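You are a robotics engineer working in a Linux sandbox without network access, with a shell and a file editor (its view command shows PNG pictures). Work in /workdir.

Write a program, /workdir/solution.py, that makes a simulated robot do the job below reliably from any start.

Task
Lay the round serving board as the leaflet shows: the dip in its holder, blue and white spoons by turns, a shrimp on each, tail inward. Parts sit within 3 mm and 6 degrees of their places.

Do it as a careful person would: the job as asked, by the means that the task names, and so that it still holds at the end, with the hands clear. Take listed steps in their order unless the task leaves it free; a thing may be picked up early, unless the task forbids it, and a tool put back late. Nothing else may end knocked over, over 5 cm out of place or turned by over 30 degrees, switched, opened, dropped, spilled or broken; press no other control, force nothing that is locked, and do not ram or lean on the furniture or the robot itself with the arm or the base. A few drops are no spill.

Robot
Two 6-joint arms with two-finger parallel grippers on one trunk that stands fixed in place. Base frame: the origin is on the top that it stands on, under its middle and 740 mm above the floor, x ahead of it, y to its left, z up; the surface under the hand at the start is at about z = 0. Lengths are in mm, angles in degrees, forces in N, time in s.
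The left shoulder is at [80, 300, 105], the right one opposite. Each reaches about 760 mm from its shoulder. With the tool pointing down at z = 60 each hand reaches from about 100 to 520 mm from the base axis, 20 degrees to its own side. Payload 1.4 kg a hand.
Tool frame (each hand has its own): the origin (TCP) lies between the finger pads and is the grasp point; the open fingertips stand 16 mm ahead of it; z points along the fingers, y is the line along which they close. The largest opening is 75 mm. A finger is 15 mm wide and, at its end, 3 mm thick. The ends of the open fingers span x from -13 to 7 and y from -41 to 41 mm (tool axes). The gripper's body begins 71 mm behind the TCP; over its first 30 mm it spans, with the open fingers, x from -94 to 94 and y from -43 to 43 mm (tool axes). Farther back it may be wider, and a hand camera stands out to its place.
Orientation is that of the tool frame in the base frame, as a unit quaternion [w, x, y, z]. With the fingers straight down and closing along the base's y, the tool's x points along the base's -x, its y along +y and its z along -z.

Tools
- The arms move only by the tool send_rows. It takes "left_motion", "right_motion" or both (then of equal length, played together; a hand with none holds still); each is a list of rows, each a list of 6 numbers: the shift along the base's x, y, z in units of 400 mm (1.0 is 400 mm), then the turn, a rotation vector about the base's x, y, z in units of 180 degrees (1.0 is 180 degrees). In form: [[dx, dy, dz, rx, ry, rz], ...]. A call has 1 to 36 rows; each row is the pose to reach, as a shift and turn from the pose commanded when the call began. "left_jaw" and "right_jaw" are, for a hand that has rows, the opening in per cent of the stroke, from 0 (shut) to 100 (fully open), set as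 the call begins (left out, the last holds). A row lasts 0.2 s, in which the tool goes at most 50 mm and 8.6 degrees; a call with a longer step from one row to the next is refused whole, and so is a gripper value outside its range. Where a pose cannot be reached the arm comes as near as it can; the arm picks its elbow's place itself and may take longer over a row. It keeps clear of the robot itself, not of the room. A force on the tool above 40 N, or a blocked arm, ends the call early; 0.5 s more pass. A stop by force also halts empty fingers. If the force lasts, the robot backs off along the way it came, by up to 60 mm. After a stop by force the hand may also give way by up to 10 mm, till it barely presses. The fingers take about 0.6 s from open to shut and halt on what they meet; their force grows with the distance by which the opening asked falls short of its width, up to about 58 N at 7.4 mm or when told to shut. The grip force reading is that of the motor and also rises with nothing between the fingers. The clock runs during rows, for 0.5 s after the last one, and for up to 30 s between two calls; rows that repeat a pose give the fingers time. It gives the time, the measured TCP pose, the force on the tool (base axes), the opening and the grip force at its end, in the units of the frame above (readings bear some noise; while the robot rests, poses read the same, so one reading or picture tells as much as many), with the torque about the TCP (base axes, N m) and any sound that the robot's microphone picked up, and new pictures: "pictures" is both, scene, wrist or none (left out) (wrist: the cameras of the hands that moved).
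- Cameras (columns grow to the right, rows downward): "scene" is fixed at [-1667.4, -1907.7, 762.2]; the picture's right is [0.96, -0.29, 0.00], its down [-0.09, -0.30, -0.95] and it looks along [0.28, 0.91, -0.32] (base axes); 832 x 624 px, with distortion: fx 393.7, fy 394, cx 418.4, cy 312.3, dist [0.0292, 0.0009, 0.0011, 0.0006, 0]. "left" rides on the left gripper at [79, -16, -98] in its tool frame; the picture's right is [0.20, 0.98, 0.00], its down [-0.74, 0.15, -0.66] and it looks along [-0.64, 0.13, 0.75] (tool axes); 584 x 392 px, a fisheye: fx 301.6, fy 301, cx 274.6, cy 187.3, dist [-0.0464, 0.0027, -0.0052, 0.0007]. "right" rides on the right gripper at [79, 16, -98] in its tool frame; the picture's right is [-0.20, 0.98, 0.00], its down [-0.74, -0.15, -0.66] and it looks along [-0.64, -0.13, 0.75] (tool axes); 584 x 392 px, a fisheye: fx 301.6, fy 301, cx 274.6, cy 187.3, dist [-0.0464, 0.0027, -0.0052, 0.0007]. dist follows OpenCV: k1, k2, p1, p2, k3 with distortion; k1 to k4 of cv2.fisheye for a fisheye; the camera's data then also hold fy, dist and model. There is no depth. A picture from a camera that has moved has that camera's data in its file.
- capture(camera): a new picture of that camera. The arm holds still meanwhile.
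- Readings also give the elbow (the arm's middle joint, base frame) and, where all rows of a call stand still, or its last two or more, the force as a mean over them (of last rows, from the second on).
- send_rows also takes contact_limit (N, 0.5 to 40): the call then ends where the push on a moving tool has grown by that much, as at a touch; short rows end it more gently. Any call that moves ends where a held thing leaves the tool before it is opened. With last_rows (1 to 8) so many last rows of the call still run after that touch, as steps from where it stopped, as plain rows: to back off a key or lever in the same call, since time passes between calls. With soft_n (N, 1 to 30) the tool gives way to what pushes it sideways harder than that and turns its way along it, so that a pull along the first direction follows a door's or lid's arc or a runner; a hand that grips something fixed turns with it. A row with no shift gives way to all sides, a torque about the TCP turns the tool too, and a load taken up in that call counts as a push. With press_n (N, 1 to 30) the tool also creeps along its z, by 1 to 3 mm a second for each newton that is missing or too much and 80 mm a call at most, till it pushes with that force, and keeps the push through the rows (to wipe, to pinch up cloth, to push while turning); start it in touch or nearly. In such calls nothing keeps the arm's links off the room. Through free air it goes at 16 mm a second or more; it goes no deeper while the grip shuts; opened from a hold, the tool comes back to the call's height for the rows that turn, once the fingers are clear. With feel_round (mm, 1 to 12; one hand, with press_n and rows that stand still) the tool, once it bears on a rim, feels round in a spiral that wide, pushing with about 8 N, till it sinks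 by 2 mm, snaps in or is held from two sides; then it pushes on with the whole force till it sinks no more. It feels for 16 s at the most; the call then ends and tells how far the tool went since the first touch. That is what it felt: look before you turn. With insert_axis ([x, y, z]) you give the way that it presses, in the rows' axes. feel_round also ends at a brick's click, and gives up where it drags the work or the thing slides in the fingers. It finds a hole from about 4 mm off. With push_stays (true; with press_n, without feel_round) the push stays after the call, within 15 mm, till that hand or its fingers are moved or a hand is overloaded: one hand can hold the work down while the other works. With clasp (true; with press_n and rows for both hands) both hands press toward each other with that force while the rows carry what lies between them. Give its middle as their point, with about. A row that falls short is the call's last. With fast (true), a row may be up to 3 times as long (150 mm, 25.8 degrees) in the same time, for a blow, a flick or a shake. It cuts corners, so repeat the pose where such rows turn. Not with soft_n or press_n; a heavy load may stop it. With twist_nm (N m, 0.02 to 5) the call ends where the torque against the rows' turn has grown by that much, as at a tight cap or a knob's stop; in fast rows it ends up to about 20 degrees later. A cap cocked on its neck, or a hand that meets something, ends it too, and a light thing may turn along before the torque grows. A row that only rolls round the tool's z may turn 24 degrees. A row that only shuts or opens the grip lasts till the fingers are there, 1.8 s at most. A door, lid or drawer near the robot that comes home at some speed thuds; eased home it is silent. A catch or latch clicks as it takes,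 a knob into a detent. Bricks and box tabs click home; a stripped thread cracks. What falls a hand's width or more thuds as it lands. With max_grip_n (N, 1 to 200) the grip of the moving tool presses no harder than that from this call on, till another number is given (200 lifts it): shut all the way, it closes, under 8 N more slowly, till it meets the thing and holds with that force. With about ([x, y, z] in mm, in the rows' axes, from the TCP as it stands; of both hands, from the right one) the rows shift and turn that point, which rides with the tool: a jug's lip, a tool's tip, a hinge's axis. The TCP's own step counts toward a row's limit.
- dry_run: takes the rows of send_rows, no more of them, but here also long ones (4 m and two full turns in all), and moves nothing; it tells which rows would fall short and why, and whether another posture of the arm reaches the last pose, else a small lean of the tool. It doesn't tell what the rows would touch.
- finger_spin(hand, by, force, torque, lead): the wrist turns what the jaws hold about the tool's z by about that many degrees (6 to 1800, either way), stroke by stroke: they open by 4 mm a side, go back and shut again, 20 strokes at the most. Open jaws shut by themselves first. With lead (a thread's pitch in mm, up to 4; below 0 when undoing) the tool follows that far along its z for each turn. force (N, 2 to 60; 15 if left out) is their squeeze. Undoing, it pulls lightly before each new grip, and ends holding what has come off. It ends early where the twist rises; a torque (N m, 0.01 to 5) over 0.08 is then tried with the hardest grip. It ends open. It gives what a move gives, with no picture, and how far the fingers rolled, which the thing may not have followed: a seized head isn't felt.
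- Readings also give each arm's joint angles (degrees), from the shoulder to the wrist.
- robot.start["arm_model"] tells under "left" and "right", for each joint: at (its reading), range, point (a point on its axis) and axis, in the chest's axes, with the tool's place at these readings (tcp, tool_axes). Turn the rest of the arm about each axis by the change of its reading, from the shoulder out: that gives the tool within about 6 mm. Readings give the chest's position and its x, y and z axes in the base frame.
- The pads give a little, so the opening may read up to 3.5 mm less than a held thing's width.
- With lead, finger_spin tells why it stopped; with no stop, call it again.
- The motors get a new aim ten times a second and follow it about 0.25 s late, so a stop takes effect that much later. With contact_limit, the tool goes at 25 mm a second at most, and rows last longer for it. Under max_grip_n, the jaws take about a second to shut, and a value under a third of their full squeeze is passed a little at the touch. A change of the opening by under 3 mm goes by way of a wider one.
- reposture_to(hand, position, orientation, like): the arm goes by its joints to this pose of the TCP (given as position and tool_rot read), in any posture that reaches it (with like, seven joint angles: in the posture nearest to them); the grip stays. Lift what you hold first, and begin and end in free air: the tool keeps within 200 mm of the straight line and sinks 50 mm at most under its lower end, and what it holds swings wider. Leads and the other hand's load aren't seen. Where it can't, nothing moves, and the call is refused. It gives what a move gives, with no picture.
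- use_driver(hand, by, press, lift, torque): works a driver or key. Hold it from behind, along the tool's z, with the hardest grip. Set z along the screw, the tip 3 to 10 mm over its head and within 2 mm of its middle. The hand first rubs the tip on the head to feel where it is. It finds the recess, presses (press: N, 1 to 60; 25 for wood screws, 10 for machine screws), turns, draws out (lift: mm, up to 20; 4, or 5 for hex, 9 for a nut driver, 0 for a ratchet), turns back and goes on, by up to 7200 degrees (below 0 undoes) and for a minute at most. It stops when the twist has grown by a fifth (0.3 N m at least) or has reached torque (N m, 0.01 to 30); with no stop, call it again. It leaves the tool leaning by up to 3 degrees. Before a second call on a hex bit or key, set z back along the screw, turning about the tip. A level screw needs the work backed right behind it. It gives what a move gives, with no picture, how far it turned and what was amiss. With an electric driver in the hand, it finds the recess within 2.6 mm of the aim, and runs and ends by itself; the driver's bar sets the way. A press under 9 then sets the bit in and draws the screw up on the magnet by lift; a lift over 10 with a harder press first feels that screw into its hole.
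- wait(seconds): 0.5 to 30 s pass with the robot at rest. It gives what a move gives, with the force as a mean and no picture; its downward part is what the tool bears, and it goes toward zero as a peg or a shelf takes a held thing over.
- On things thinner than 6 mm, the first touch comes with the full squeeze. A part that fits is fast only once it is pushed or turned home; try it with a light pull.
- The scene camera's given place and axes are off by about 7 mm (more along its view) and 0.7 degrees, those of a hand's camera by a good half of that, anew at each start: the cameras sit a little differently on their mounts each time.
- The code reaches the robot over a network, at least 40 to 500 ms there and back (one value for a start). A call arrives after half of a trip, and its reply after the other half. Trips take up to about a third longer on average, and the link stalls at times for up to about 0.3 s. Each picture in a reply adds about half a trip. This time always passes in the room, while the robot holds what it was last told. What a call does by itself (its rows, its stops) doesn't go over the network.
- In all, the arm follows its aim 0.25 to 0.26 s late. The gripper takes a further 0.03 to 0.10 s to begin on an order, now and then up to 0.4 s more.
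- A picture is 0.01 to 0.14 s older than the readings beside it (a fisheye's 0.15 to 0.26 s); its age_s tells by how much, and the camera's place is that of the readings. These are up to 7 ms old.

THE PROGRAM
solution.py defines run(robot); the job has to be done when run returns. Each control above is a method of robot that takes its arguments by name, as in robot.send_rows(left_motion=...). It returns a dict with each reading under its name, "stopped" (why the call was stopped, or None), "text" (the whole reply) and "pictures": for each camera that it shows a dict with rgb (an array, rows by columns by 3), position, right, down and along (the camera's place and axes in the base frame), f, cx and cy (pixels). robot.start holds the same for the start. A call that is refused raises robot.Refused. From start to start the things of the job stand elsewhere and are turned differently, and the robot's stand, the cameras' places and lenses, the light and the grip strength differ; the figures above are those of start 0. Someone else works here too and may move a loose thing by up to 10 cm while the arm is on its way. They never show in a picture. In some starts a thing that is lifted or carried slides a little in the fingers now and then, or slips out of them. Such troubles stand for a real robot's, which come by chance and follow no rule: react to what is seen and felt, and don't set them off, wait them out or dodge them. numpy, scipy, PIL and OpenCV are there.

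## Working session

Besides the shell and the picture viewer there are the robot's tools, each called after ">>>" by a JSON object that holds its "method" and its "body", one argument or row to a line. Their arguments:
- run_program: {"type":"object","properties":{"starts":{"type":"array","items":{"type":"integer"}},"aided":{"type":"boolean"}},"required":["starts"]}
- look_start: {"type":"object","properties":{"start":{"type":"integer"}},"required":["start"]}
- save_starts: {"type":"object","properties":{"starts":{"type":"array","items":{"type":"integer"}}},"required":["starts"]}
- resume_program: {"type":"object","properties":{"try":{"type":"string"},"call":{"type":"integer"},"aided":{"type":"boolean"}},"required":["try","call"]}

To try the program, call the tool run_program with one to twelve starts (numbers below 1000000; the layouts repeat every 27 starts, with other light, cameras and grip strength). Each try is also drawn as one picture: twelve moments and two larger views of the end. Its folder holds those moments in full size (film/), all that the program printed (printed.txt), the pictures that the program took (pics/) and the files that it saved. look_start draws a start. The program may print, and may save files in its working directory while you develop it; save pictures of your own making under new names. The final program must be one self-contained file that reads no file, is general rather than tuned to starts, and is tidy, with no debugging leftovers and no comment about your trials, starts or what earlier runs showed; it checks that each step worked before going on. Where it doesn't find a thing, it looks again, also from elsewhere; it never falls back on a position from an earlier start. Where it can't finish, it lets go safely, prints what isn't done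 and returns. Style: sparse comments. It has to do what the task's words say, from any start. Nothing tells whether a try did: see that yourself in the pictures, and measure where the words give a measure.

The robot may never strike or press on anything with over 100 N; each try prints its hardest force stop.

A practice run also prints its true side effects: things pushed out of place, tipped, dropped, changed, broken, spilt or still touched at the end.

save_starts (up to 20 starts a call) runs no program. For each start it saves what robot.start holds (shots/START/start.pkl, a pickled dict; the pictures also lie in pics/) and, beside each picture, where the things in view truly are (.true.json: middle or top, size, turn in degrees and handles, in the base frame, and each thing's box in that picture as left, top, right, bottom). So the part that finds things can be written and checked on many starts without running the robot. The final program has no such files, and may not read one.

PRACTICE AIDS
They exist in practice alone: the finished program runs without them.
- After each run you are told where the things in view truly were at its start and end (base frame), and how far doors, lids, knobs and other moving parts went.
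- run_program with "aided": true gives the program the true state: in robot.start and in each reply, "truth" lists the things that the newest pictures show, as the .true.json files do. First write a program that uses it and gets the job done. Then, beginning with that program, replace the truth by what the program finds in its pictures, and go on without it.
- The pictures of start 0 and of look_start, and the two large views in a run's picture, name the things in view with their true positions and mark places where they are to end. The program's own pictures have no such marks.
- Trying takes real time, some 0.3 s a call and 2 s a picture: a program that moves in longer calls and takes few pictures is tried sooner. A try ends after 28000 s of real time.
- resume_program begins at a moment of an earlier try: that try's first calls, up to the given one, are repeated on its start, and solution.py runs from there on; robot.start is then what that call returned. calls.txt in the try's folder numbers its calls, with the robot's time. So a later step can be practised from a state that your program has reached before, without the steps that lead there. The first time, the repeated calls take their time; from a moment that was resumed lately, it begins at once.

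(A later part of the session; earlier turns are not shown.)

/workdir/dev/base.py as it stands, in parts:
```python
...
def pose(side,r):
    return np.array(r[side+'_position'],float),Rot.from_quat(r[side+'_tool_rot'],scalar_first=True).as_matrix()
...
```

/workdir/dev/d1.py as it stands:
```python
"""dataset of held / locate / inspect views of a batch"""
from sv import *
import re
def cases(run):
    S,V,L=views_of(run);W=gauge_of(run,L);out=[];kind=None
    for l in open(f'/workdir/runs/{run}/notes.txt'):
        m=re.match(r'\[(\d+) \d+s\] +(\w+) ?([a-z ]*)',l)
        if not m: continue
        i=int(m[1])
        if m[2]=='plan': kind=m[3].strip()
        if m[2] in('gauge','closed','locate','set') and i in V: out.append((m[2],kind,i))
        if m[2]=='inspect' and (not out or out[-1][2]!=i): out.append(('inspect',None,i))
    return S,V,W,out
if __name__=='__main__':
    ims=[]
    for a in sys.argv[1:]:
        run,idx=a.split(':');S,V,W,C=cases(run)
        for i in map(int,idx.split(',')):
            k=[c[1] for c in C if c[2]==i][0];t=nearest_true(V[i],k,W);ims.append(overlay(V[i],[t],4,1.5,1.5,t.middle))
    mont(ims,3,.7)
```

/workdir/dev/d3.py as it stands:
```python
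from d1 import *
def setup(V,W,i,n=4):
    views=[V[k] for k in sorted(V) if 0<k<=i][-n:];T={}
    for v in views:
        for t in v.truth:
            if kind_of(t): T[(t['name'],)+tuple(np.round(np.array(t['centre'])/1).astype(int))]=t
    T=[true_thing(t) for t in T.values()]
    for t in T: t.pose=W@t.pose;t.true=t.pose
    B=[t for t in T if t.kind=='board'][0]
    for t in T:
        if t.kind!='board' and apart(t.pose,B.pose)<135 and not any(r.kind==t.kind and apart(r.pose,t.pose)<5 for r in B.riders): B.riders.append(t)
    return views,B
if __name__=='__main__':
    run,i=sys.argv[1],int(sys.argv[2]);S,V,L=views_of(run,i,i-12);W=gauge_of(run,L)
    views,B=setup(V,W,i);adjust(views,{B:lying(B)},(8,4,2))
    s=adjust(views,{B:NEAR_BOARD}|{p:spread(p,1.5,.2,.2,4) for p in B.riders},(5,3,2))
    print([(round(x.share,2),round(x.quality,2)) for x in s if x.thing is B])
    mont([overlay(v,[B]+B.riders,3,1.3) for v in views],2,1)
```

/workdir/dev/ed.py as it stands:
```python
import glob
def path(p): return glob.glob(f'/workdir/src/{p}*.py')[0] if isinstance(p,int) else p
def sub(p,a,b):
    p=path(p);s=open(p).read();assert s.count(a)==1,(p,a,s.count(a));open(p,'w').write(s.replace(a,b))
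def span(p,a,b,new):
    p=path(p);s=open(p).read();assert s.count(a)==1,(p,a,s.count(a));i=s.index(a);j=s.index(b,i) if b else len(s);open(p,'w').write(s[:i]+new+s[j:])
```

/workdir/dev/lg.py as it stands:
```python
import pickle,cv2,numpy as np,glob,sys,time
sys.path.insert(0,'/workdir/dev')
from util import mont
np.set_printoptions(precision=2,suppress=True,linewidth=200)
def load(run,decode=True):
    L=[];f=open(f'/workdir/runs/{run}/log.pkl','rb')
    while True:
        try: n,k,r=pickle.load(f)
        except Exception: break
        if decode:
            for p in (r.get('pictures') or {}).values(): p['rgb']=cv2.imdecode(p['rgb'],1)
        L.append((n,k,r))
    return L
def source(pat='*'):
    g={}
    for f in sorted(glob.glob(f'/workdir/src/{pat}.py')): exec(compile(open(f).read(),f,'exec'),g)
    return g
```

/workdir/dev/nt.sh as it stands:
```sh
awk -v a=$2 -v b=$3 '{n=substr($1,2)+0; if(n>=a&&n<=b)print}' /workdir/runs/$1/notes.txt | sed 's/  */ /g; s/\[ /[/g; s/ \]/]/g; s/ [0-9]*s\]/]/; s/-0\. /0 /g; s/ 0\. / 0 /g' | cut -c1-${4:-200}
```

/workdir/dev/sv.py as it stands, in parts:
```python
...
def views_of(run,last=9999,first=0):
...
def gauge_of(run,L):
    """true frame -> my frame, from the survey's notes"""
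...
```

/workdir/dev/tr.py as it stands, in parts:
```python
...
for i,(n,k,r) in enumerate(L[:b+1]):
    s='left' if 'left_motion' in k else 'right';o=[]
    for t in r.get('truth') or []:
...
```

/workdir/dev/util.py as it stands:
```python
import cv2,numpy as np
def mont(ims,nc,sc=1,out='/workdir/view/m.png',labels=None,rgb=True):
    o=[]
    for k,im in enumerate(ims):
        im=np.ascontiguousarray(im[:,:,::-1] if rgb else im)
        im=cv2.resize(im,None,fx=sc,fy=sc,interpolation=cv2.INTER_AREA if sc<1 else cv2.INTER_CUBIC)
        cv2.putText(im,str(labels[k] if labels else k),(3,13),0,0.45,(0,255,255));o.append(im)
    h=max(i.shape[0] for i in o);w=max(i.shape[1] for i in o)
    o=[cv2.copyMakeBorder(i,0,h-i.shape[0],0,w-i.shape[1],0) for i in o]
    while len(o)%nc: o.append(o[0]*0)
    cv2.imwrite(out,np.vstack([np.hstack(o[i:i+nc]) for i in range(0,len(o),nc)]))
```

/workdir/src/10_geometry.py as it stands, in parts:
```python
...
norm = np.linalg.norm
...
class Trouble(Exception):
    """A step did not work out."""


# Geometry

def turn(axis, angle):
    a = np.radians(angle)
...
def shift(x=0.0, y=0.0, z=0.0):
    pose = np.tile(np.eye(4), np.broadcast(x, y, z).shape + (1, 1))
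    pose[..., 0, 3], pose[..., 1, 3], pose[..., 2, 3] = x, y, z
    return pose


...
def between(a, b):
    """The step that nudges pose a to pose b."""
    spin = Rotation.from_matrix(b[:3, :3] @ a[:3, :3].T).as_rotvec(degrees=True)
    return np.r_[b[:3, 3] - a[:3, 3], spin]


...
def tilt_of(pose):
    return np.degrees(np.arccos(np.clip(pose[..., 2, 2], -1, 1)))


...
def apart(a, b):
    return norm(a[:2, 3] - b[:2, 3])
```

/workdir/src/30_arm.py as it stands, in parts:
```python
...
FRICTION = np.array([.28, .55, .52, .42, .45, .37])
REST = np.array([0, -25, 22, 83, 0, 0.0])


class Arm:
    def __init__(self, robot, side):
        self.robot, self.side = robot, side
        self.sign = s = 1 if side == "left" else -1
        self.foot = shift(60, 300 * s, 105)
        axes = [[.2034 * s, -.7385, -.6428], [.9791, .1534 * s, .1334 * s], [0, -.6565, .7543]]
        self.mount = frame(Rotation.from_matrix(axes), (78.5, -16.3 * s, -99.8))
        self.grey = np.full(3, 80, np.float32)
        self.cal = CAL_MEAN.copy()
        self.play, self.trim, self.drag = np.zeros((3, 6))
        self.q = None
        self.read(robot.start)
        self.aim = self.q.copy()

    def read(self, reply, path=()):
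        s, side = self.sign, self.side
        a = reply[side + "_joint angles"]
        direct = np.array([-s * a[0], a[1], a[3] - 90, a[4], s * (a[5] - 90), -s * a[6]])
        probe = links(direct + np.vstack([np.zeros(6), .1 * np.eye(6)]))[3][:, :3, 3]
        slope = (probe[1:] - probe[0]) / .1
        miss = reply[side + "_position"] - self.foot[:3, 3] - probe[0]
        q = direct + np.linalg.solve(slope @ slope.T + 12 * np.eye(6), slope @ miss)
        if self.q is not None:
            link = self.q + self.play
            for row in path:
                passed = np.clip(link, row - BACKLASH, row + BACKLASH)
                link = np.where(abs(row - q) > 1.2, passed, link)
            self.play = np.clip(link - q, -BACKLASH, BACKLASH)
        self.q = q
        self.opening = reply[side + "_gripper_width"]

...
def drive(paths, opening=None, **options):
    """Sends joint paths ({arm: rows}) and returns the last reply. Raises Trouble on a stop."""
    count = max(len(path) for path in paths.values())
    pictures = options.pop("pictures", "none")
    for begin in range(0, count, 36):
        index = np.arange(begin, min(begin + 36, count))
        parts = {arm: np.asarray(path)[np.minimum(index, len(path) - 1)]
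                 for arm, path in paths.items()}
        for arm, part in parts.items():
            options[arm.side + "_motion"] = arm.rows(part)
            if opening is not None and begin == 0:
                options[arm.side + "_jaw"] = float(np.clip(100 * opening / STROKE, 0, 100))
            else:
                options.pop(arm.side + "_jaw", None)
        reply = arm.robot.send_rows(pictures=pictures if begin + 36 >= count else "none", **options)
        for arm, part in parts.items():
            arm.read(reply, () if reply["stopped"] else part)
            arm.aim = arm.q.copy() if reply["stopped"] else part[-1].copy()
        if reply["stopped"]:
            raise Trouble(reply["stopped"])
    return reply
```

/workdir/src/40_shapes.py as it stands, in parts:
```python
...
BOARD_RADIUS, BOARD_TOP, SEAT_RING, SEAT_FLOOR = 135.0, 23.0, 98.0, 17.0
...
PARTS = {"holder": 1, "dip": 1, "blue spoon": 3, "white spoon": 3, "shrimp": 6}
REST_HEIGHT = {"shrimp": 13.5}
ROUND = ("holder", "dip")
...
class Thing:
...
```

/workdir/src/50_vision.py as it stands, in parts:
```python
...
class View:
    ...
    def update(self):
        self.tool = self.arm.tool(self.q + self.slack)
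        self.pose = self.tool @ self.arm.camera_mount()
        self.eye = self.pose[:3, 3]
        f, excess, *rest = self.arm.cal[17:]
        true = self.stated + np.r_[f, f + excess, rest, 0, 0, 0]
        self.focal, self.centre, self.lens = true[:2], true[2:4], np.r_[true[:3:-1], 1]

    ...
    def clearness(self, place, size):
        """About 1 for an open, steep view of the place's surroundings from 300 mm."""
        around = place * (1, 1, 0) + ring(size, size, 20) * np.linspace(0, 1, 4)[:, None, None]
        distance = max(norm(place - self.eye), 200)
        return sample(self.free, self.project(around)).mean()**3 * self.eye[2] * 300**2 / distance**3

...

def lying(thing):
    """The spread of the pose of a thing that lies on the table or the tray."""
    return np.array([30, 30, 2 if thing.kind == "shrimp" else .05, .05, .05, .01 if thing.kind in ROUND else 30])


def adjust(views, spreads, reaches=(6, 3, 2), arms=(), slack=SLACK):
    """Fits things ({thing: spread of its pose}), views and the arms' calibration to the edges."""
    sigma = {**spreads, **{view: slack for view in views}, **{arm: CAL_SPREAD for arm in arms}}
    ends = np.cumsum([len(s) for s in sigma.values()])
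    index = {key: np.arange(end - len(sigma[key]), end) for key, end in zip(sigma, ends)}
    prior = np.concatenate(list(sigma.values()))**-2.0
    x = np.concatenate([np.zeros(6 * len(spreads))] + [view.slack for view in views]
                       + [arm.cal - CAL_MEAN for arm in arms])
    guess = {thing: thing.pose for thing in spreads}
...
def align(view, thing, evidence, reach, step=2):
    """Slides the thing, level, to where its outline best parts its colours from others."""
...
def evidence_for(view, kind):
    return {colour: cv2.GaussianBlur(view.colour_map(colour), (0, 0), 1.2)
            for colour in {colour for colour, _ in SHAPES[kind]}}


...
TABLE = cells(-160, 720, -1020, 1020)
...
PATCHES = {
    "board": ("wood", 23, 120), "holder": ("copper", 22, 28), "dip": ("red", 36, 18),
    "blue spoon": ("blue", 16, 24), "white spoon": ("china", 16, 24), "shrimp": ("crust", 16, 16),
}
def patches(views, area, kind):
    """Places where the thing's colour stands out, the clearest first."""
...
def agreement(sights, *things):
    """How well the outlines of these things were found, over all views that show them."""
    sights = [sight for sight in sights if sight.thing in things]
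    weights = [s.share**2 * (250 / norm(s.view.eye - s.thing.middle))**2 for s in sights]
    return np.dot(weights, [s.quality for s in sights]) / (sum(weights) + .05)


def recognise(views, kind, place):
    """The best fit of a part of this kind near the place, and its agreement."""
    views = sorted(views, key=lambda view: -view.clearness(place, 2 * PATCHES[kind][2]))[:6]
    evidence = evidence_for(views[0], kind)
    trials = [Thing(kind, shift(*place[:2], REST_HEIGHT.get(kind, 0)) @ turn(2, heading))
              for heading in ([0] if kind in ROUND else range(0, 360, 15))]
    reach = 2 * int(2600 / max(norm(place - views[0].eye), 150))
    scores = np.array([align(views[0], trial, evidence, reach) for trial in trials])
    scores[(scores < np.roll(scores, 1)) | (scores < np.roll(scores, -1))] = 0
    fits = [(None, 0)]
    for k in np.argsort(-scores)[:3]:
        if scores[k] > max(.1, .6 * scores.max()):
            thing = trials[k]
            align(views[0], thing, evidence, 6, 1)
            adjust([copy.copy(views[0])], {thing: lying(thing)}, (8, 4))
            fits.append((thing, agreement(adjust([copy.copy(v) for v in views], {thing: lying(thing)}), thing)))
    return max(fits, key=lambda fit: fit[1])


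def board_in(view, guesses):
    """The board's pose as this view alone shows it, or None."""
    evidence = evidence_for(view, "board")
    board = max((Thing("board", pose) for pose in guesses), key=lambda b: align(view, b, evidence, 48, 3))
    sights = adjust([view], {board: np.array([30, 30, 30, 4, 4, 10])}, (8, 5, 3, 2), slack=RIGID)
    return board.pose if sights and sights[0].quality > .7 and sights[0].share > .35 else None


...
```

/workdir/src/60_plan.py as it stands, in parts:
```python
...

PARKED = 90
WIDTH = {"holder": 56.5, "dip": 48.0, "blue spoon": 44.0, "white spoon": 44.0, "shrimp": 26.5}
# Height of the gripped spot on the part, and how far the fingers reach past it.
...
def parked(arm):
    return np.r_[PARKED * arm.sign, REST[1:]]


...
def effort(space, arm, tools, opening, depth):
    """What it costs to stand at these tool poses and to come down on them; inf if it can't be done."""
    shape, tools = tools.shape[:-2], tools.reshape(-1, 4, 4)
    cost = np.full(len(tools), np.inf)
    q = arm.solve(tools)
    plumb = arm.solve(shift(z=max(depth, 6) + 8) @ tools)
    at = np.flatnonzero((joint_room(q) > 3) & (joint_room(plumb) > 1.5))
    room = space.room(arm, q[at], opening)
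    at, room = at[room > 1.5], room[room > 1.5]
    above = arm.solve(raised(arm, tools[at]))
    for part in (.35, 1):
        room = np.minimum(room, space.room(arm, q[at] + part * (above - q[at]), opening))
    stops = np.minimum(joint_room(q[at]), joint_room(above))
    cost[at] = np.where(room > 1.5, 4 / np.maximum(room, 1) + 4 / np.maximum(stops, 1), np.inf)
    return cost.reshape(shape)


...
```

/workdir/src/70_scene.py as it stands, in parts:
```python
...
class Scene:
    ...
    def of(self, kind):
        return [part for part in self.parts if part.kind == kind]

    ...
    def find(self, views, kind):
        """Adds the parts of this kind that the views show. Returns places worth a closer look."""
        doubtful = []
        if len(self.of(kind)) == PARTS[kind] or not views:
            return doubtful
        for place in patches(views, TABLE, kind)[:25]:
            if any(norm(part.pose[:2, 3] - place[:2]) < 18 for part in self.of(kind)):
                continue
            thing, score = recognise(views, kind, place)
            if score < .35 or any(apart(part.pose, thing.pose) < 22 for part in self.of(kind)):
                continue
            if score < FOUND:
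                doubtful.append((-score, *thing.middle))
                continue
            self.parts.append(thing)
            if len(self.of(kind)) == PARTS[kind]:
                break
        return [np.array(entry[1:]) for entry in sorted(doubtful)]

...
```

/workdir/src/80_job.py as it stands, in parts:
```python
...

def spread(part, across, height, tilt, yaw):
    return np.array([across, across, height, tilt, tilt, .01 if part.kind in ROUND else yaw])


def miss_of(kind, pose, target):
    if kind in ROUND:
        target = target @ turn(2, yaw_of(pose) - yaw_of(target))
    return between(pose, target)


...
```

```bash
cd /workdir/dev; cat sv.py; python - <<'E'
from lg import *
import re,collections
C=collections.Counter()
for run in ['020_start5','020_start3','020_start12','020_start0','020_start8']:
    L=load(run,False)
    for i,(n,k,r) in enumerate(L[1:],1):
        for l in r['text'].split('\n'):
            if not re.match(r'(time_s|left_|right_|chest)',l):
                C[re.sub(r'[-\d.]+','#',l)[:230]]+=1
    del L
for k,v in C.most_common(25): print(v,k)
E
cd ..; cat runs/020*/notes.txt | awk '/deliver/{f=1} /  board/{if(f){print $4,$5}; f=0}' | sort -n | head -12 | tr '\n' ';'
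```

```text
"""scene of a logged run, with its saved calibration"""
from lg import *
G=source('[1-8]0*');globals().update(G);G['note']=lambda *a:0
class R: pass
def views_of(run,last=9999,first=0):
    L=load(run,False)[:last+1];r=R();r.start=L[0][2];r.Refused=Exception;S=Job(r);V={}
    for a,(c,m,g) in zip(S.arms,pickle.load(open(f'/workdir/runs/{run}/cal.pkl','rb'))): a.cal,a.mount,a.grey=c,m,g
    for i,(n,k,rep) in enumerate(L[1:],1):
        for a in S.arms:
            if a.side+'_motion' in k:
                P=links(a.aim)[3];rows=joints_for(np.array([nudge(P,np.array(x)*np.repeat([400,180],3)) for x in k[a.side+'_motion']]))
                a.read(rep,() if rep['stopped'] else rows);a.aim=a.q.copy() if rep['stopped'] else rows[-1]
        for a in S.arms:
            p=(rep.get('pictures') or {}).get(a.side)
            if p is not None and i>=first:
                v=View(a,{**p,'rgb':cv2.imdecode(p['rgb'],1)});v.mask(S.blocking(a));v.truth=rep.get('truth');v.i=i;V[i if i not in V else -i]=v
    return S,V,L
def survey_end(run): return int(open(f'/workdir/runs/{run}/notes.txt').readline()[1:].split()[0])
def mosaic(views,area,h=0):
    tot=np.zeros(area.shape[:2]+(3,));W=np.zeros(area.shape[:2])
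    for v in views:
        way=area+(0,0,h)-v.eye;near=(norm(way,axis=2)<560)&(-way[...,2]>.33*norm(way,axis=2));px=np.full(area.shape[:2]+(2,),-9.);px[near]=v.project(v.eye+way[near]);near&=sample(v.free,px)>.99
        w=near*(-way[...,2]*(300/norm(way,axis=2))**3/300)**2;tot+=w[...,None]*sample(v.rgb,px)/v.arm.grey*80;W+=w
    return np.clip(tot/(W[...,None]+1e-6),0,255).astype(np.uint8)
def overlay(v,things,reach=4,gain=1.2,zoom=1,centre=None):
    im=np.clip(v.rgb*gain,0,255).astype(np.uint8);c=np.array([292,196.]) if centre is None else v.project(centre);M=np.array([[zoom,0,292-zoom*c[0]],[0,zoom,196-zoom*c[1]]]);im=cv2.warpAffine(im,M,(584,392),flags=cv2.INTER_CUBIC)
    for t in things:
        for p in outline(v,t)[1]: cv2.circle(im,np.round((p*zoom+M[:,2])*8).astype(int),8,(255,0,0),-1,cv2.LINE_AA,3)
    for s in v.sights(things,reach):
        if s.count:
            for p in s.edges: cv2.circle(im,np.round((p*zoom+M[:,2])*8).astype(int),8,(0,255,0),-1,cv2.LINE_AA,3)
    return im
KIND={'board':'board','blue tasting':'blue spoon','white tasting':'white spoon','shrimp':'shrimp','holder':'holder','dip cup':'dip'}
def kind_of(t): return next((v for k,v in KIND.items() if k in t['name']),None)
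def true_thing(t):
    k=kind_of(t);z=t['foot_top_z'][0]+REST_HEIGHT.get(k,0)
    return Thing(k,shift(*t['centre'][:2],z)@turn(2,t['yaw'])@shift({'shrimp':14.5,'blue spoon':-25.5,'white spoon':-25.5}.get(k,0)))
def gauge_of(run,L):
    """true frame -> my frame, from the survey's notes"""
    import re
    T=[true_thing(t) for n,k,r in L[:survey_end(run)] for t in r['truth'] if kind_of(t)];A=[];B=[]
    for l in open(f'/workdir/runs/{run}/notes.txt'):
        m=re.match(r'\[\d+ \d+s\]    ([a-z ]+) \[([^\]]*)\]',l)
        if m:
            p=np.array(m[2].split(),float)[:2];c=[t.pose[:2,3] for t in T if t.kind==m[1]]
            if c: A.append(min(c,key=lambda x:norm(x-p)));B.append(p)
    M=cv2.estimateAffinePartial2D(np.array(A),np.array(B),ransacReprojThreshold=4)[0];c=np.mean(A,0)
    return shift(*(M@np.r_[c,1]))@turn(2,bearing(M[1,0],M[0,0]))@shift(*-c)
def nearest_true(v,kind,W):
    T=[true_thing(t) for t in v.truth if kind_of(t)==kind]
    for t in T: t.pose=W@t.pose
    return min(T,key=lambda t:norm(t.pose[:3,3]-v.tool[:3,3]))
1612 left joints allow a turn about the tool's z of: [#, #]
715 right joints allow a turn about the tool's z of: [#, #]
5 left hand out of reach, approached as far as the arm can: row # (row #: joint # at its end (# is at the shoulder); short by # mm and # degrees)
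1 stopped in row # (left hand): the held thing left the tool; the commanded pose is now the measured one
1 left hand out of reach, approached as far as the arm can: row # (row #: the arm would meet the other arm; short by # mm and # degrees)
1 right hand out of reach, approached as far as the arm can: row # (row #: the arm would meet the robot's body; short by # mm and # degrees)
0.1 0.7;0.13 0.97;0.19 0.58;0.2 0.83;0.21 0.91;0.22 0.77;0.22 0.79;0.22 0.87;0.22 0.92;0.22 0.94;0.22 0.97;0.23 0.97;
```

```bash
cd /workdir/dev; python - <<'E'
from lg import *
import re,collections
for run in ['020_start5','020_start3','020_start12','020_start0','020_start8','020_start7']:
    L=load(run,False)
    for i,(n,k,r) in enumerate(L[1:],1):
        for l in r['text'].split('\n'):
            if 'out of reach' in l:
                s=l.split()[0];print(run,i,len(k[s+'_motion']),l[50:],r[s+'_joint angles'])
    del L
E
cd ..; cat runs/020*/notes.txt | awk '/deliver/{f=1} /  board/{if(f){print $5,$4}; f=0}' | sort -n | head -22 | tr '\n' ';'; grep -h TROUBLE runs/020*/notes.txt | cut -c1-120
```

```text
020_start3 503 7 rm can: row 2 (row 2: the arm would meet the other arm; short by 11.0 mm and 0.0 degrees) [79.2, 42.6, 0.0, 54.6, 83.4, 89.2, -52.1]
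020_start3 525 30 rm can: row 9 (row 9: joint 4 at its end (1 is at the shoulder); short by 25.0 mm and 8.0 degrees) [-50.7, -3.7, 0.0, 88.4, 87.5, 89.4, -17.4]
020_start3 527 30 rm can: row 2 (row 2: joint 4 at its end (1 is at the shoulder); short by 43.0 mm and 7.0 degrees) [-49.5, -0.8, 0.0, 85.3, 87.5, 89.6, -13.8]
020_start3 533 30 rm can: row 2 (row 2: joint 4 at its end (1 is at the shoulder); short by 16.0 mm and 7.0 degrees) [-48.4, 0.8, 0.0, 83.4, 87.6, 89.5, -15.7]
020_start3 535 30 rm can: row 1 (row 1: joint 4 at its end (1 is at the shoulder); short by 8.0 mm and 1.0 degrees) [-48.1, 2.5, 0.0, 81.7, 87.7, 89.5, -14.4]
020_start3 541 30 rm can: row 2 (row 2: joint 4 at its end (1 is at the shoulder); short by 16.0 mm and 7.0 degrees) [-47.3, 4.1, 0.0, 80.2, 87.7, 89.4, -16.6]
020_start8 292 8 arm can: row 8 (row 8: the arm would meet the robot's body; short by 13.0 mm and 2.0 degrees) [100.7, -1.6, 0.0, 172.7, -89.8, 131.9, -1.9]
0.0 0.74;0.0 0.77;0.0 0.78;0.0 0.78;0.0 0.78;0.0 0.79;0.0 0.79;0.0 0.79;0.0 0.8;0.0 0.8;0.0 0.81;0.0 0.82;0.0 0.84;0.0 0.87;0.0 0.88;0.0 0.9;0.0 0.9;0.45 0.55;0.58 0.19;0.6 0.29;0.69 0.84;0.7 0.1;[99 230s] TROUBLE the dip has slid in the fingers
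[142 299s] TROUBLE the dip is not where it was
[176 402s] TROUBLE a dip is not to be seen
[205 499s] TROUBLE a dip is not to be seen
[234 589s] TROUBLE a dip is not to be seen
[270 712s] TROUBLE a dip is not to be seen
[307 552s] TROUBLE the fingers do not get to the blue spoon
[339 646s] TROUBLE a blue spoon is not to be seen
[370 747s] TROUBLE a blue spoon is not to be seen
[400 844s] TROUBLE a blue spoon is not to be seen
[404 858s] TROUBLE no hand can take the blue spoon
[404 858s] TROUBLE no hand can take the blue spoon
[339 615s] TROUBLE stopped in row 8 (left hand): the held thing left the tool; the commanded pose is now the measured on
[340 617s] TROUBLE the white spoon is not in the fingers
[518 901s] TROUBLE the fingers do not get to the shrimp
[526 934s] TROUBLE the shrimp is not where it was
[534 957s] TROUBLE the shrimp is not where it was
[542 980s] TROUBLE the shrimp is not where it was
[117 282s] TROUBLE the right arm has no clear way
[118 294s] TROUBLE the right arm has no clear way
[345 655s] TROUBLE the white spoon has slid in the fingers
[602 1355s] TROUBLE the white spoon is not where it was
[734 1710s] TROUBLE a white spoon is not to be seen
[754 1785s] TROUBLE a white spoon is not to be seen
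[127 303s] TROUBLE the blue spoon is not where it was
[540 1114s] TROUBLE the white spoon has slid in the fingers
[631 1294s] TROUBLE the white spoon has slid in the fingers
[636 1306s] TROUBLE the white spoon has slid in the fingers
[666 1367s] TROUBLE the white spoon has slid in the fingers
[677 1389s] TROUBLE the white spoon has slid in the fingers
[152 333s] TROUBLE the blue spoon is not where it was
[287 608s] TROUBLE the white spoon has slid in the fingers
[290 614s] TROUBLE the right arm is too short
[293 630s] TROUBLE the right arm is too short
[295 635s] TROUBLE the right arm is too short
[297 640s] TROUBLE the right arm is too short
```

```bash
cd /workdir; sh dev/nt.sh 020_start12 275 307 150 | head -50; sh dev/nt.sh 020_start5 105 122 150 | grep -v "miss\|locate"
```

```text
[278] set 0.63 [0 0.6 0.1 0 -0.1 -0.] | err [-1. 0.6 -0.4] yaw 0.0 true tilt 0 z [28.0, 69.0]
[286] inspect holder 0 0.9 [0.1 0.5 -0.9 -0.3 0.4 0.] | err [0 0.6 -0.9] yaw 0.0 true tilt 0 z [17.0, 45.0]
[286] inspect blue spoon 2 0.97 [1.1 0.2 -0.5 -0.7 1.6 0.3] | err [-1.9 0.6 -1.2] yaw -0.7 true tilt 0 z [17.0, 51.0]
[286] inspect blue spoon 4 0.85 [-1.2 -1.2 2.2 -5.3 3.1 -0.2] | err [0.3 0.5 0.7] yaw -0.3 true tilt 0 z [17.0, 51.0]
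[286] inspect blue spoon 0 0.91 [-0.2 0.3 0.9 1.5 0.9 0.4] | err [-0.5 0.8 0.5] yaw -0.6 true tilt 0 z [17.0, 51.0]
[286] inspect dip 0 0.86 [0.3 -0.4 -0.4 -1.7 0.6 0.] | err [-0.6 0.4 -0.9] yaw 0.0 true tilt 0 z [28.0, 69.0]
[286] plan blue spoon [228.4 -60.7 19.2] seat 4 [3.1 2.8]
[286] fetch right [180. 0 -0.] [53.1 15.8 14.7 57.5 7.2 -28.1]
[289] locate 1 0.84 [0.3 -0.8 -2.8 -0.1 0.1 -1.4] est-true [2.7 -13. -2.] yaw -1.0 tilt 6.1/0 z [17.0, 51.0]
[291] locate 2 0.84 [0.5 0.5 -1.8 -0.1 0 -0.1] est-true [2.1 -12.7 -3.8] yaw -1.1 tilt 6.1/0 z [17.0, 51.0]
[291] miss 25 [-0.8 1.3 -2.4 -0.1 -0.1 0.2]
[293] locate 3 0.82 [0.5 0.7 -0.3 0 -0.1 0.4] est-true [1.2 -12.1 -4.1] yaw -0.7 tilt 6.0/0 z [17.0, 51.0]
[293] miss 0 [-0.2 1. -4.6 0.1 -0.2 0.5]
[295] locate 4 0.82 [-0.2 -0.3 -0.5 -0.1 0 0.] est-true [1.6 -12.3 -4.6] yaw -0.7 tilt 6.0/0 z [17.0, 51.0]
[295] miss 0 [-0.3 0.9 -4.4 0.1 -0.3 0.5]
[297] locate 5 0.79 [0. 0.3 -0.3 0 0 -0.2] est-true [1.3 -12.4 -4.8] yaw -0.9 tilt 6.0/0 z [17.0, 51.0]
[297] miss 0 [-0.2 1.2 -4.6 0.1 -0.3 -0.1]
[299] locate 6 0.78 [0.1 0.1 0.2 0 0 0.1] est-true [1.2 -12.3 -4.7] yaw -0.8 tilt 6.0/0 z [17.0, 51.0]
[299] miss 0 [-0.2 1.2 -4.5 0.3 -0.5 0.]
[301] locate 7 0.81 [-0.3 0.2 0 0 0. 0.] est-true [1. -12.7 -4.7] yaw -0.8 tilt 6.0/0 z [17.0, 51.0]
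[301] miss 0 [-0.2 1.1 -4.4 0.3 -0.5 -0.]
[303] locate 8 0.78 [-0.1 0 0. 0 0. 0.1] est-true [1. -12.7 -4.7] yaw -0.8 tilt 6.0/0 z [17.0, 51.0]
[303] miss 0 [-0.2 1.1 -4.4 0.3 -0.5 0.]
[305] locate 9 0.8 [-0.2 0.1 0.2 0 0. 0.1] est-true [1. -12.9 -4.6] yaw -0.7 tilt 6.1/0 z [17.0, 51.0]
[305] miss 0 [-0.2 1. -4.3 0.3 -0.5 0.]
[307] locate 10 0.81 [-0.2 0.2 0 0. 0 0.] est-true [0.8 -13.1 -4.6] yaw -0.7 tilt 6.1/0 z [17.0, 51.0]
[307] miss 0 [-0.2 1. -4.3 0.3 -0.5 0.1]
[307] TROUBLE the fingers do not get to the blue spoon
[115] closed 47.8 0.96 [-0.7 0.1 0.6 0.2 -0.4 -0.1] est-true [-6.6 -5.5 -0.4] yaw 0.0 tilt 0.1/0 z [0.0, 41.0]
[117] gauge 47.8 0.95 0.93 [-0.2 0.4 -0.7 0.4 0 -0.]
[117] deliver 0 [295.9 229.3 28.] [79.2 60.4 -49.6 64.1 -39.8 -112.6]
[117] TROUBLE the right arm has no clear way
[118] deliver 0 [295.9 229.3 28.] [79.2 60.4 -49.6 64.1 -39.8 -112.6]
[118] TROUBLE the right arm has no clear way
[118] deliver None [152.1 61.4 0.] [52.2 23.5 21. 45.2 39. 91.6]
[120] gauge 47.8 0.96 0.96 [0. 0 -0.2 -0.1 -0.1 0.]
[122] gauge 47.8 0.96 0.96 [0. 0.2 0.1 0.1 0.1 0.]
```

```bash
cd /workdir; cp -r src old/src_020; cd dev; python - <<'E'
from ed import *
# geometry
sub(10,'''    """A step did not work out."""
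''','''    """A step did not work out."""


class Astray(Trouble):
    """A thing is not where it was taken to be."""
''')
# arm
sub(30,'''REST = np.array([0, -25, 22, 83, 0, 0.0])
''','')
sub(30,'''        self.q = None
''','''        self.q, self.snags = None, []
''')
span(30,'''        for arm, part in parts.items():
            arm.read(reply, ()''','''    return reply''','''        amiss = reply["stopped"] or "out of reach" in reply["text"] and "a pose was out of reach"
        for arm, part in parts.items():
            arm.read(reply, () if amiss else part)
            arm.aim = arm.q.copy() if amiss else part[-1].copy()
        if amiss:
            raise Trouble(amiss)
''')
# plan
sub(60,'''PARKED = 90
''','')
sub(60,'''    return np.r_[PARKED * arm.sign, REST[1:]]''','''    return np.array([90.0 * arm.sign, 8, -12, 83, 0, 0])''')
sub(60,'''    return cost.reshape(shape)''','''    for snag in arm.snags:
        cost[at] += 3 * np.exp(-(norm(q[at] - snag, axis=1) / 20)**2)
    return cost.reshape(shape)''')
E
grep -n "REST\b\|PARKED" ../src/*; python - <<'E'
from lg import *
G=source('[1-8]0*');globals().update(G)
for run,idx in (('020_start3',range(501,508)),('020_start8',range(290,298))):
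  L=load(run,False)
  for i in idx:
    n,k,r=L[i];s='left' if 'left_motion' in k else 'right'
    print(i,len(k[s+'_motion']),np.array(k[s+'_motion'][-1])*np.repeat([400,180],3),np.array(r[s+'_position'])-L[i-1][2][s+'_position'],[l for l in r['text'].split('\n') if 'reach' in l or 'command' in l])
E
```

```text
501 14 [-201.72 -287.91  -19.44    6.4     1.95  -96.38] [-200.2 -287.   -15.6] []
502 1 [0. 0. 0. 0. 0. 0.] [-0.1 -0.1  0.1] []
503 7 [  6.93 -29.22 -34.58  -0.01  -0.01   0.42] [ 2.  -3.7 -7.9] ['left hand out of reach, approached as far as the arm can: row 2 (row 2: the arm would meet the other arm; short by 11.0 mm and 0.0 degrees)']
504 1 [0. 0. 0. 0. 0. 0.] [0.  0.  0.1] []
505 3 [-2.33 14.65 11.39 -1.16  0.57 -0.01] [-1.6  9.9  1. ] []
506 1 [0. 0. 0. 0. 0. 0.] [0. 0. 0.] []
507 3 [-0.3   3.96  0.37 -0.78 -0.09 -0.13] [0.  4.1 4.2] []
290 1 [0. 0. 0. 0. 0. 0.] [0. 0. 0.] []
291 36 [-16.87 431.71  47.44 -41.46 -58.54 106.25] [-15.2 431.3  44.9] []
292 8 [-225.66   36.19  -58.99    0.57    0.03   39.92] [-205.3   43.3  -26. ] ["right hand out of reach, approached as far as the arm can: row 8 (row 8: the arm would meet the robot's body; short by 13.0 mm and 2.0 degrees)"]
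293 1 [0. 0. 0. 0. 0. 0.] [-0.1  0.   0. ] []
294 1 [0. 0. 0. 0. 0. 0.] [-0.2  0.1  0. ] []
295 1 [0. 0. 0. 0. 0. 0.] [-0.1  0.   0. ] []
296 1 [0. 0. 0. 0. 0. 0.] [-0.1  0.1  0.1] []
297 1 [0. 0. 0. 0. 0. 0.] [0. 0. 0.] []
```

```bash
cd /workdir/dev; python - <<'E'
from ed import *
span(30,'''        amiss = reply["stopped"] or''','''    return reply''','''        amiss = reply["stopped"]
        for arm, part in parts.items():
            before = arm.q
            arm.read(reply, () if reply["stopped"] else part)
            arm.aim = arm.q.copy() if reply["stopped"] else part[-1].copy()
            if "out of reach" in reply["text"] and abs(arm.aim - arm.q).max() > 1.2:
                arm.aim = arm.q + FRICTION * np.clip(arm.q - before, -1, 1)
                amiss = f"the {arm.side} arm fell short"
        if amiss:
            raise Trouble(amiss)
''')
# vision
span(50,'''def recognise(views, kind, place):''','''def board_in(''','''def try_out(views, thing, spread, reaches=(6, 3, 2)):
    """Fits one thing, leaving the views as they are. Returns its agreement."""
    return agreement(adjust([copy.copy(view) for view in views], {thing: spread}, reaches), thing, *thing.riders)


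def recognise(views, kind, place):
    """The best fit of a part of this kind near the place, and its agreement."""
    views = sorted(views, key=lambda view: -view.clearness(place, 2 * PATCHES[kind][2]))[:6]
    evidence = evidence_for(views[0], kind)
    trials = [Thing(kind, shift(*place) @ shift(z=REST_HEIGHT.get(kind, 0)) @ turn(2, heading))
              for heading in ([0] if kind in ROUND else range(0, 360, 15))]
    reach = 2 * int(2600 / max(norm(place - views[0].eye), 150))
    scores = np.array([align(views[0], trial, evidence, reach) for trial in trials])
    scores[(scores < np.roll(scores, 1)) | (scores < np.roll(scores, -1))] = 0
    trials = [trials[k] for k in np.argsort(-scores)[:3] if scores[k] > max(.1, .6 * scores.max())]
    best, most = None, 0
    # A part is taken to lie flat, unless it fits much better leaning or at another height.
    for rise, trial in itertools.product((None, 0, 12), trials):
        thing = copy.copy(trial)
        if rise is not None and most > .75:
            break
        ray = views[0].eye - thing.middle
        thing.pose = shift(*ray / ray[2] * (rise or 0)) @ thing.pose
        align(views[0], thing, evidence, 6, 1)
        try_out(views[:1], thing, lying(thing), (8, 4))
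        if rise is None:
            score = try_out(views, thing, lying(thing))
        else:
            score = try_out(views, thing, spread(thing, 30, 10, 12, 30), (12, 8, 5, 3, 2)) - .1
        if score > most:
            best, most = thing, score
    return best, most


''')
span(50,'''def lying(thing):''','''def adjust(''','''def spread(thing, across, height, tilt, yaw):
    """How far a thing's pose may be off: along, across and up, and turned about these."""
    return np.array([across, across, height, tilt, tilt, .01 if thing.kind in ROUND else yaw])


def lying(thing):
    return spread(thing, 30, 2 if thing.kind == "shrimp" else .05, .05, 30)


''')
span(80,'''def spread(part, across''','''def miss_of(''','')
# scene
sub(70,'''        for place in patches(views, TABLE, kind)[:25]:
''','''        on_board = norm(TABLE - self.board.pose[:3, 3], axis=2, keepdims=True) < BOARD_RADIUS
        for place in patches(views, TABLE + on_board * (0, 0, BOARD_TOP), kind)[:25]:
''')
E
cat > e1.py <<'E'
"""find things on the board from scratch"""
from d3 import *
for a in sys.argv[1:]:
    run,i,n=a.split(':');i=int(i);S,V,L=views_of(run,i,i-12);W=gauge_of(run,L)
    views,B=setup(V,W,i,int(n));try_out(views,B,lying(B),(8,4,2));S.board=Thing('board',B.pose)
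    rec=G['recognise']
    def R_(v,k,p):
        t,s=rec(v,k,p)
        if t is not None:
            c=[r for r in B.riders if r.kind==k and apart(r.pose,t.pose)<20]
            on=apart(t.pose,B.pose)<150
            if c: d=between(c[0].pose,t.pose);print('   ',k,'%.2f'%s,d.round(1))
            elif s>.4: print('    --',k,'%.2f'%s,'ON' if on else 'off',t.pose[:3,3].round(),tilt_of(t.pose).round())
        return t,s
    G['recognise']=R_;print(a,[r.kind[0] for r in B.riders])
    for k in PARTS:
        t=time.time();S.find(views,k);print(k,len(S.of(k)),'%.0f s'%(time.time()-t))
    G['recognise']=rec
E
python e1.py 020_start7:453:4 020_start7:295:2
```

```text
020_start7:453:4 ['b', 's', 'w', 's', 'b', 's', 'w', 's', 'b', 's', 'w', 's', 'h', 'd']
    holder 0.43 [   5.1    5.6    1.1   20.5   11.8 -141. ]
holder 0 4 s
    dip 0.91 [  -0.4    0.5   -4.9    0.1    0.1 -121.5]
dip 1 0 s
    -- blue spoon 0.48 off [ 459. -254.   -0.] 0.0
    blue spoon 0.72 [ 1.1 -1.   2.1 -2.9 -1.1  0.5]
    blue spoon 0.61 [-1.6 -2.1  5.8 -0.   0.1  0.5]
blue spoon 1 7 s
white spoon 0 21 s
    shrimp 0.90 [ 1.3  0.8 -2.2 -0.   0.1  0.8]
    shrimp 0.95 [ 0.2  0.7 -1.4 -0.   0.1  0.1]
    shrimp 0.95 [ 0.5  0.8 -1.9 -0.   0.1  1. ]
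    shrimp 0.95 [-0.1  1.3 -2.1 -0.   0.1  0.2]
    shrimp 0.92 [-0.4  0.6 -1.9 -0.   0.1  0.6]
    shrimp 0.90 [-0.6  0.6 -2.3 -0.   0.1  0.4]
shrimp 6 2 s
020_start7:295:2 ['b', 'w', 'b', 'w', 'b', 'w', 'h', 'd']
    holder 0.56 [   0.7    0.     6.     0.1    0.  -142.6]
    -- holder 0.41 off [-111. -177.   -0.] 0.0
holder 0 5 s
    dip 0.79 [  -0.4   -0.7   -5.     0.1    0.  -121.6]
dip 1 0 s
    blue spoon 0.82 [ 0.6  0.1  0.1  1.6  1.3 -0.1]
    blue spoon 0.87 [ 0.3  0.3 -0.3  1.  -2.6 -0.4]
blue spoon 2 1 s
    white spoon 0.88 [-1.2  1.6  5.9 -0.   0.1  0.1]
    white spoon 0.82 [ 2.9  2.6  6.1 -0.   0.1 -0.9]
    white spoon 0.22 [  9.8 -15.6   6.   -0.    0.1  62.3]
white spoon 2 16 s
    -- shrimp 0.71 off [ 285. -661.   15.] 0.0
    -- shrimp 0.64 off [ 245. -553.   14.] 0.0
    -- shrimp 0.65 off [ 362. -712.   14.] 0.0
    -- shrimp 0.58 off [ 287. -761.   14.] 0.0
shrimp 3 10 s
```

```bash
cd /workdir; diff -r old/src_020 src | head -220
```

```text
diff -r old/src_020/10_geometry.py src/10_geometry.py
27a28,31
> class Astray(Trouble):
>     """A thing is not where it was taken to be."""
> 
> 
diff -r old/src_020/30_arm.py src/30_arm.py
10d9
< REST = np.array([0, -25, 22, 83, 0, 0.0])
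23c22
<         self.q = None
---
>         self.q, self.snags = None, []
140a140
>         amiss = reply["stopped"]
141a142
>             before = arm.q
144,145c145,149
<         if reply["stopped"]:
<             raise Trouble(reply["stopped"])
---
>             if "out of reach" in reply["text"] and abs(arm.aim - arm.q).max() > 1.2:
>                 arm.aim = arm.q + FRICTION * np.clip(arm.q - before, -1, 1)
>                 amiss = f"the {arm.side} arm fell short"
>         if amiss:
>             raise Trouble(amiss)
diff -r old/src_020/50_vision.py src/50_vision.py
224a225,229
> def spread(thing, across, height, tilt, yaw):
>     """How far a thing's pose may be off: along, across and up, and turned about these."""
>     return np.array([across, across, height, tilt, tilt, .01 if thing.kind in ROUND else yaw])
> 
> 
226,227c231
<     """The spread of the pose of a thing that lies on the table or the tray."""
<     return np.array([30, 30, 2 if thing.kind == "shrimp" else .05, .05, .05, .01 if thing.kind in ROUND else 30])
---
>     return spread(thing, 30, 2 if thing.kind == "shrimp" else .05, .05, 30)
348a353,357
> def try_out(views, thing, spread, reaches=(6, 3, 2)):
>     """Fits one thing, leaving the views as they are. Returns its agreement."""
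>     return agreement(adjust([copy.copy(view) for view in views], {thing: spread}, reaches), thing, *thing.riders)
> 
> 
353c362
<     trials = [Thing(kind, shift(*place[:2], REST_HEIGHT.get(kind, 0)) @ turn(2, heading))
---
>     trials = [Thing(kind, shift(*place) @ shift(z=REST_HEIGHT.get(kind, 0)) @ turn(2, heading))
358,365c367,384
<     fits = [(None, 0)]
<     for k in np.argsort(-scores)[:3]:
<         if scores[k] > max(.1, .6 * scores.max()):
<             thing = trials[k]
<             align(views[0], thing, evidence, 6, 1)
<             adjust([copy.copy(views[0])], {thing: lying(thing)}, (8, 4))
<             fits.append((thing, agreement(adjust([copy.copy(v) for v in views], {thing: lying(thing)}), thing)))
<     return max(fits, key=lambda fit: fit[1])
---
>     trials = [trials[k] for k in np.argsort(-scores)[:3] if scores[k] > max(.1, .6 * scores.max())]
>     best, most = None, 0
>     # A part is taken to lie flat, unless it fits much better leaning or at another height.
>     for rise, trial in itertools.product((None, 0, 12), trials):
>         thing = copy.copy(trial)
>         if rise is not None and most > .75:
>             break
>         ray = views[0].eye - thing.middle
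>         thing.pose = shift(*ray / ray[2] * (rise or 0)) @ thing.pose
>         align(views[0], thing, evidence, 6, 1)
>         try_out(views[:1], thing, lying(thing), (8, 4))
>         if rise is None:
>             score = try_out(views, thing, lying(thing))
>         else:
>             score = try_out(views, thing, spread(thing, 30, 10, 12, 30), (12, 8, 5, 3, 2)) - .1
>         if score > most:
>             best, most = thing, score
>     return best, most
diff -r old/src_020/60_plan.py src/60_plan.py
86d85
< PARKED = 90
97c96
<     return np.r_[PARKED * arm.sign, REST[1:]]
---
>     return np.array([90.0 * arm.sign, 8, -12, 83, 0, 0])
146a146,147
>     for snag in arm.snags:
>         cost[at] += 3 * np.exp(-(norm(q[at] - snag, axis=1) / 20)**2)
diff -r old/src_020/70_scene.py src/70_scene.py
119c119,120
<         for place in patches(views, TABLE, kind)[:25]:
---
>         on_board = norm(TABLE - self.board.pose[:3, 3], axis=2, keepdims=True) < BOARD_RADIUS
>         for place in patches(views, TABLE + on_board * (0, 0, BOARD_TOP), kind)[:25]:
diff -r old/src_020/80_job.py src/80_job.py
16,19d15
< def spread(part, across, height, tilt, yaw):
<     return np.array([across, across, height, tilt, tilt, .01 if part.kind in ROUND else yaw])
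< 
< 
```

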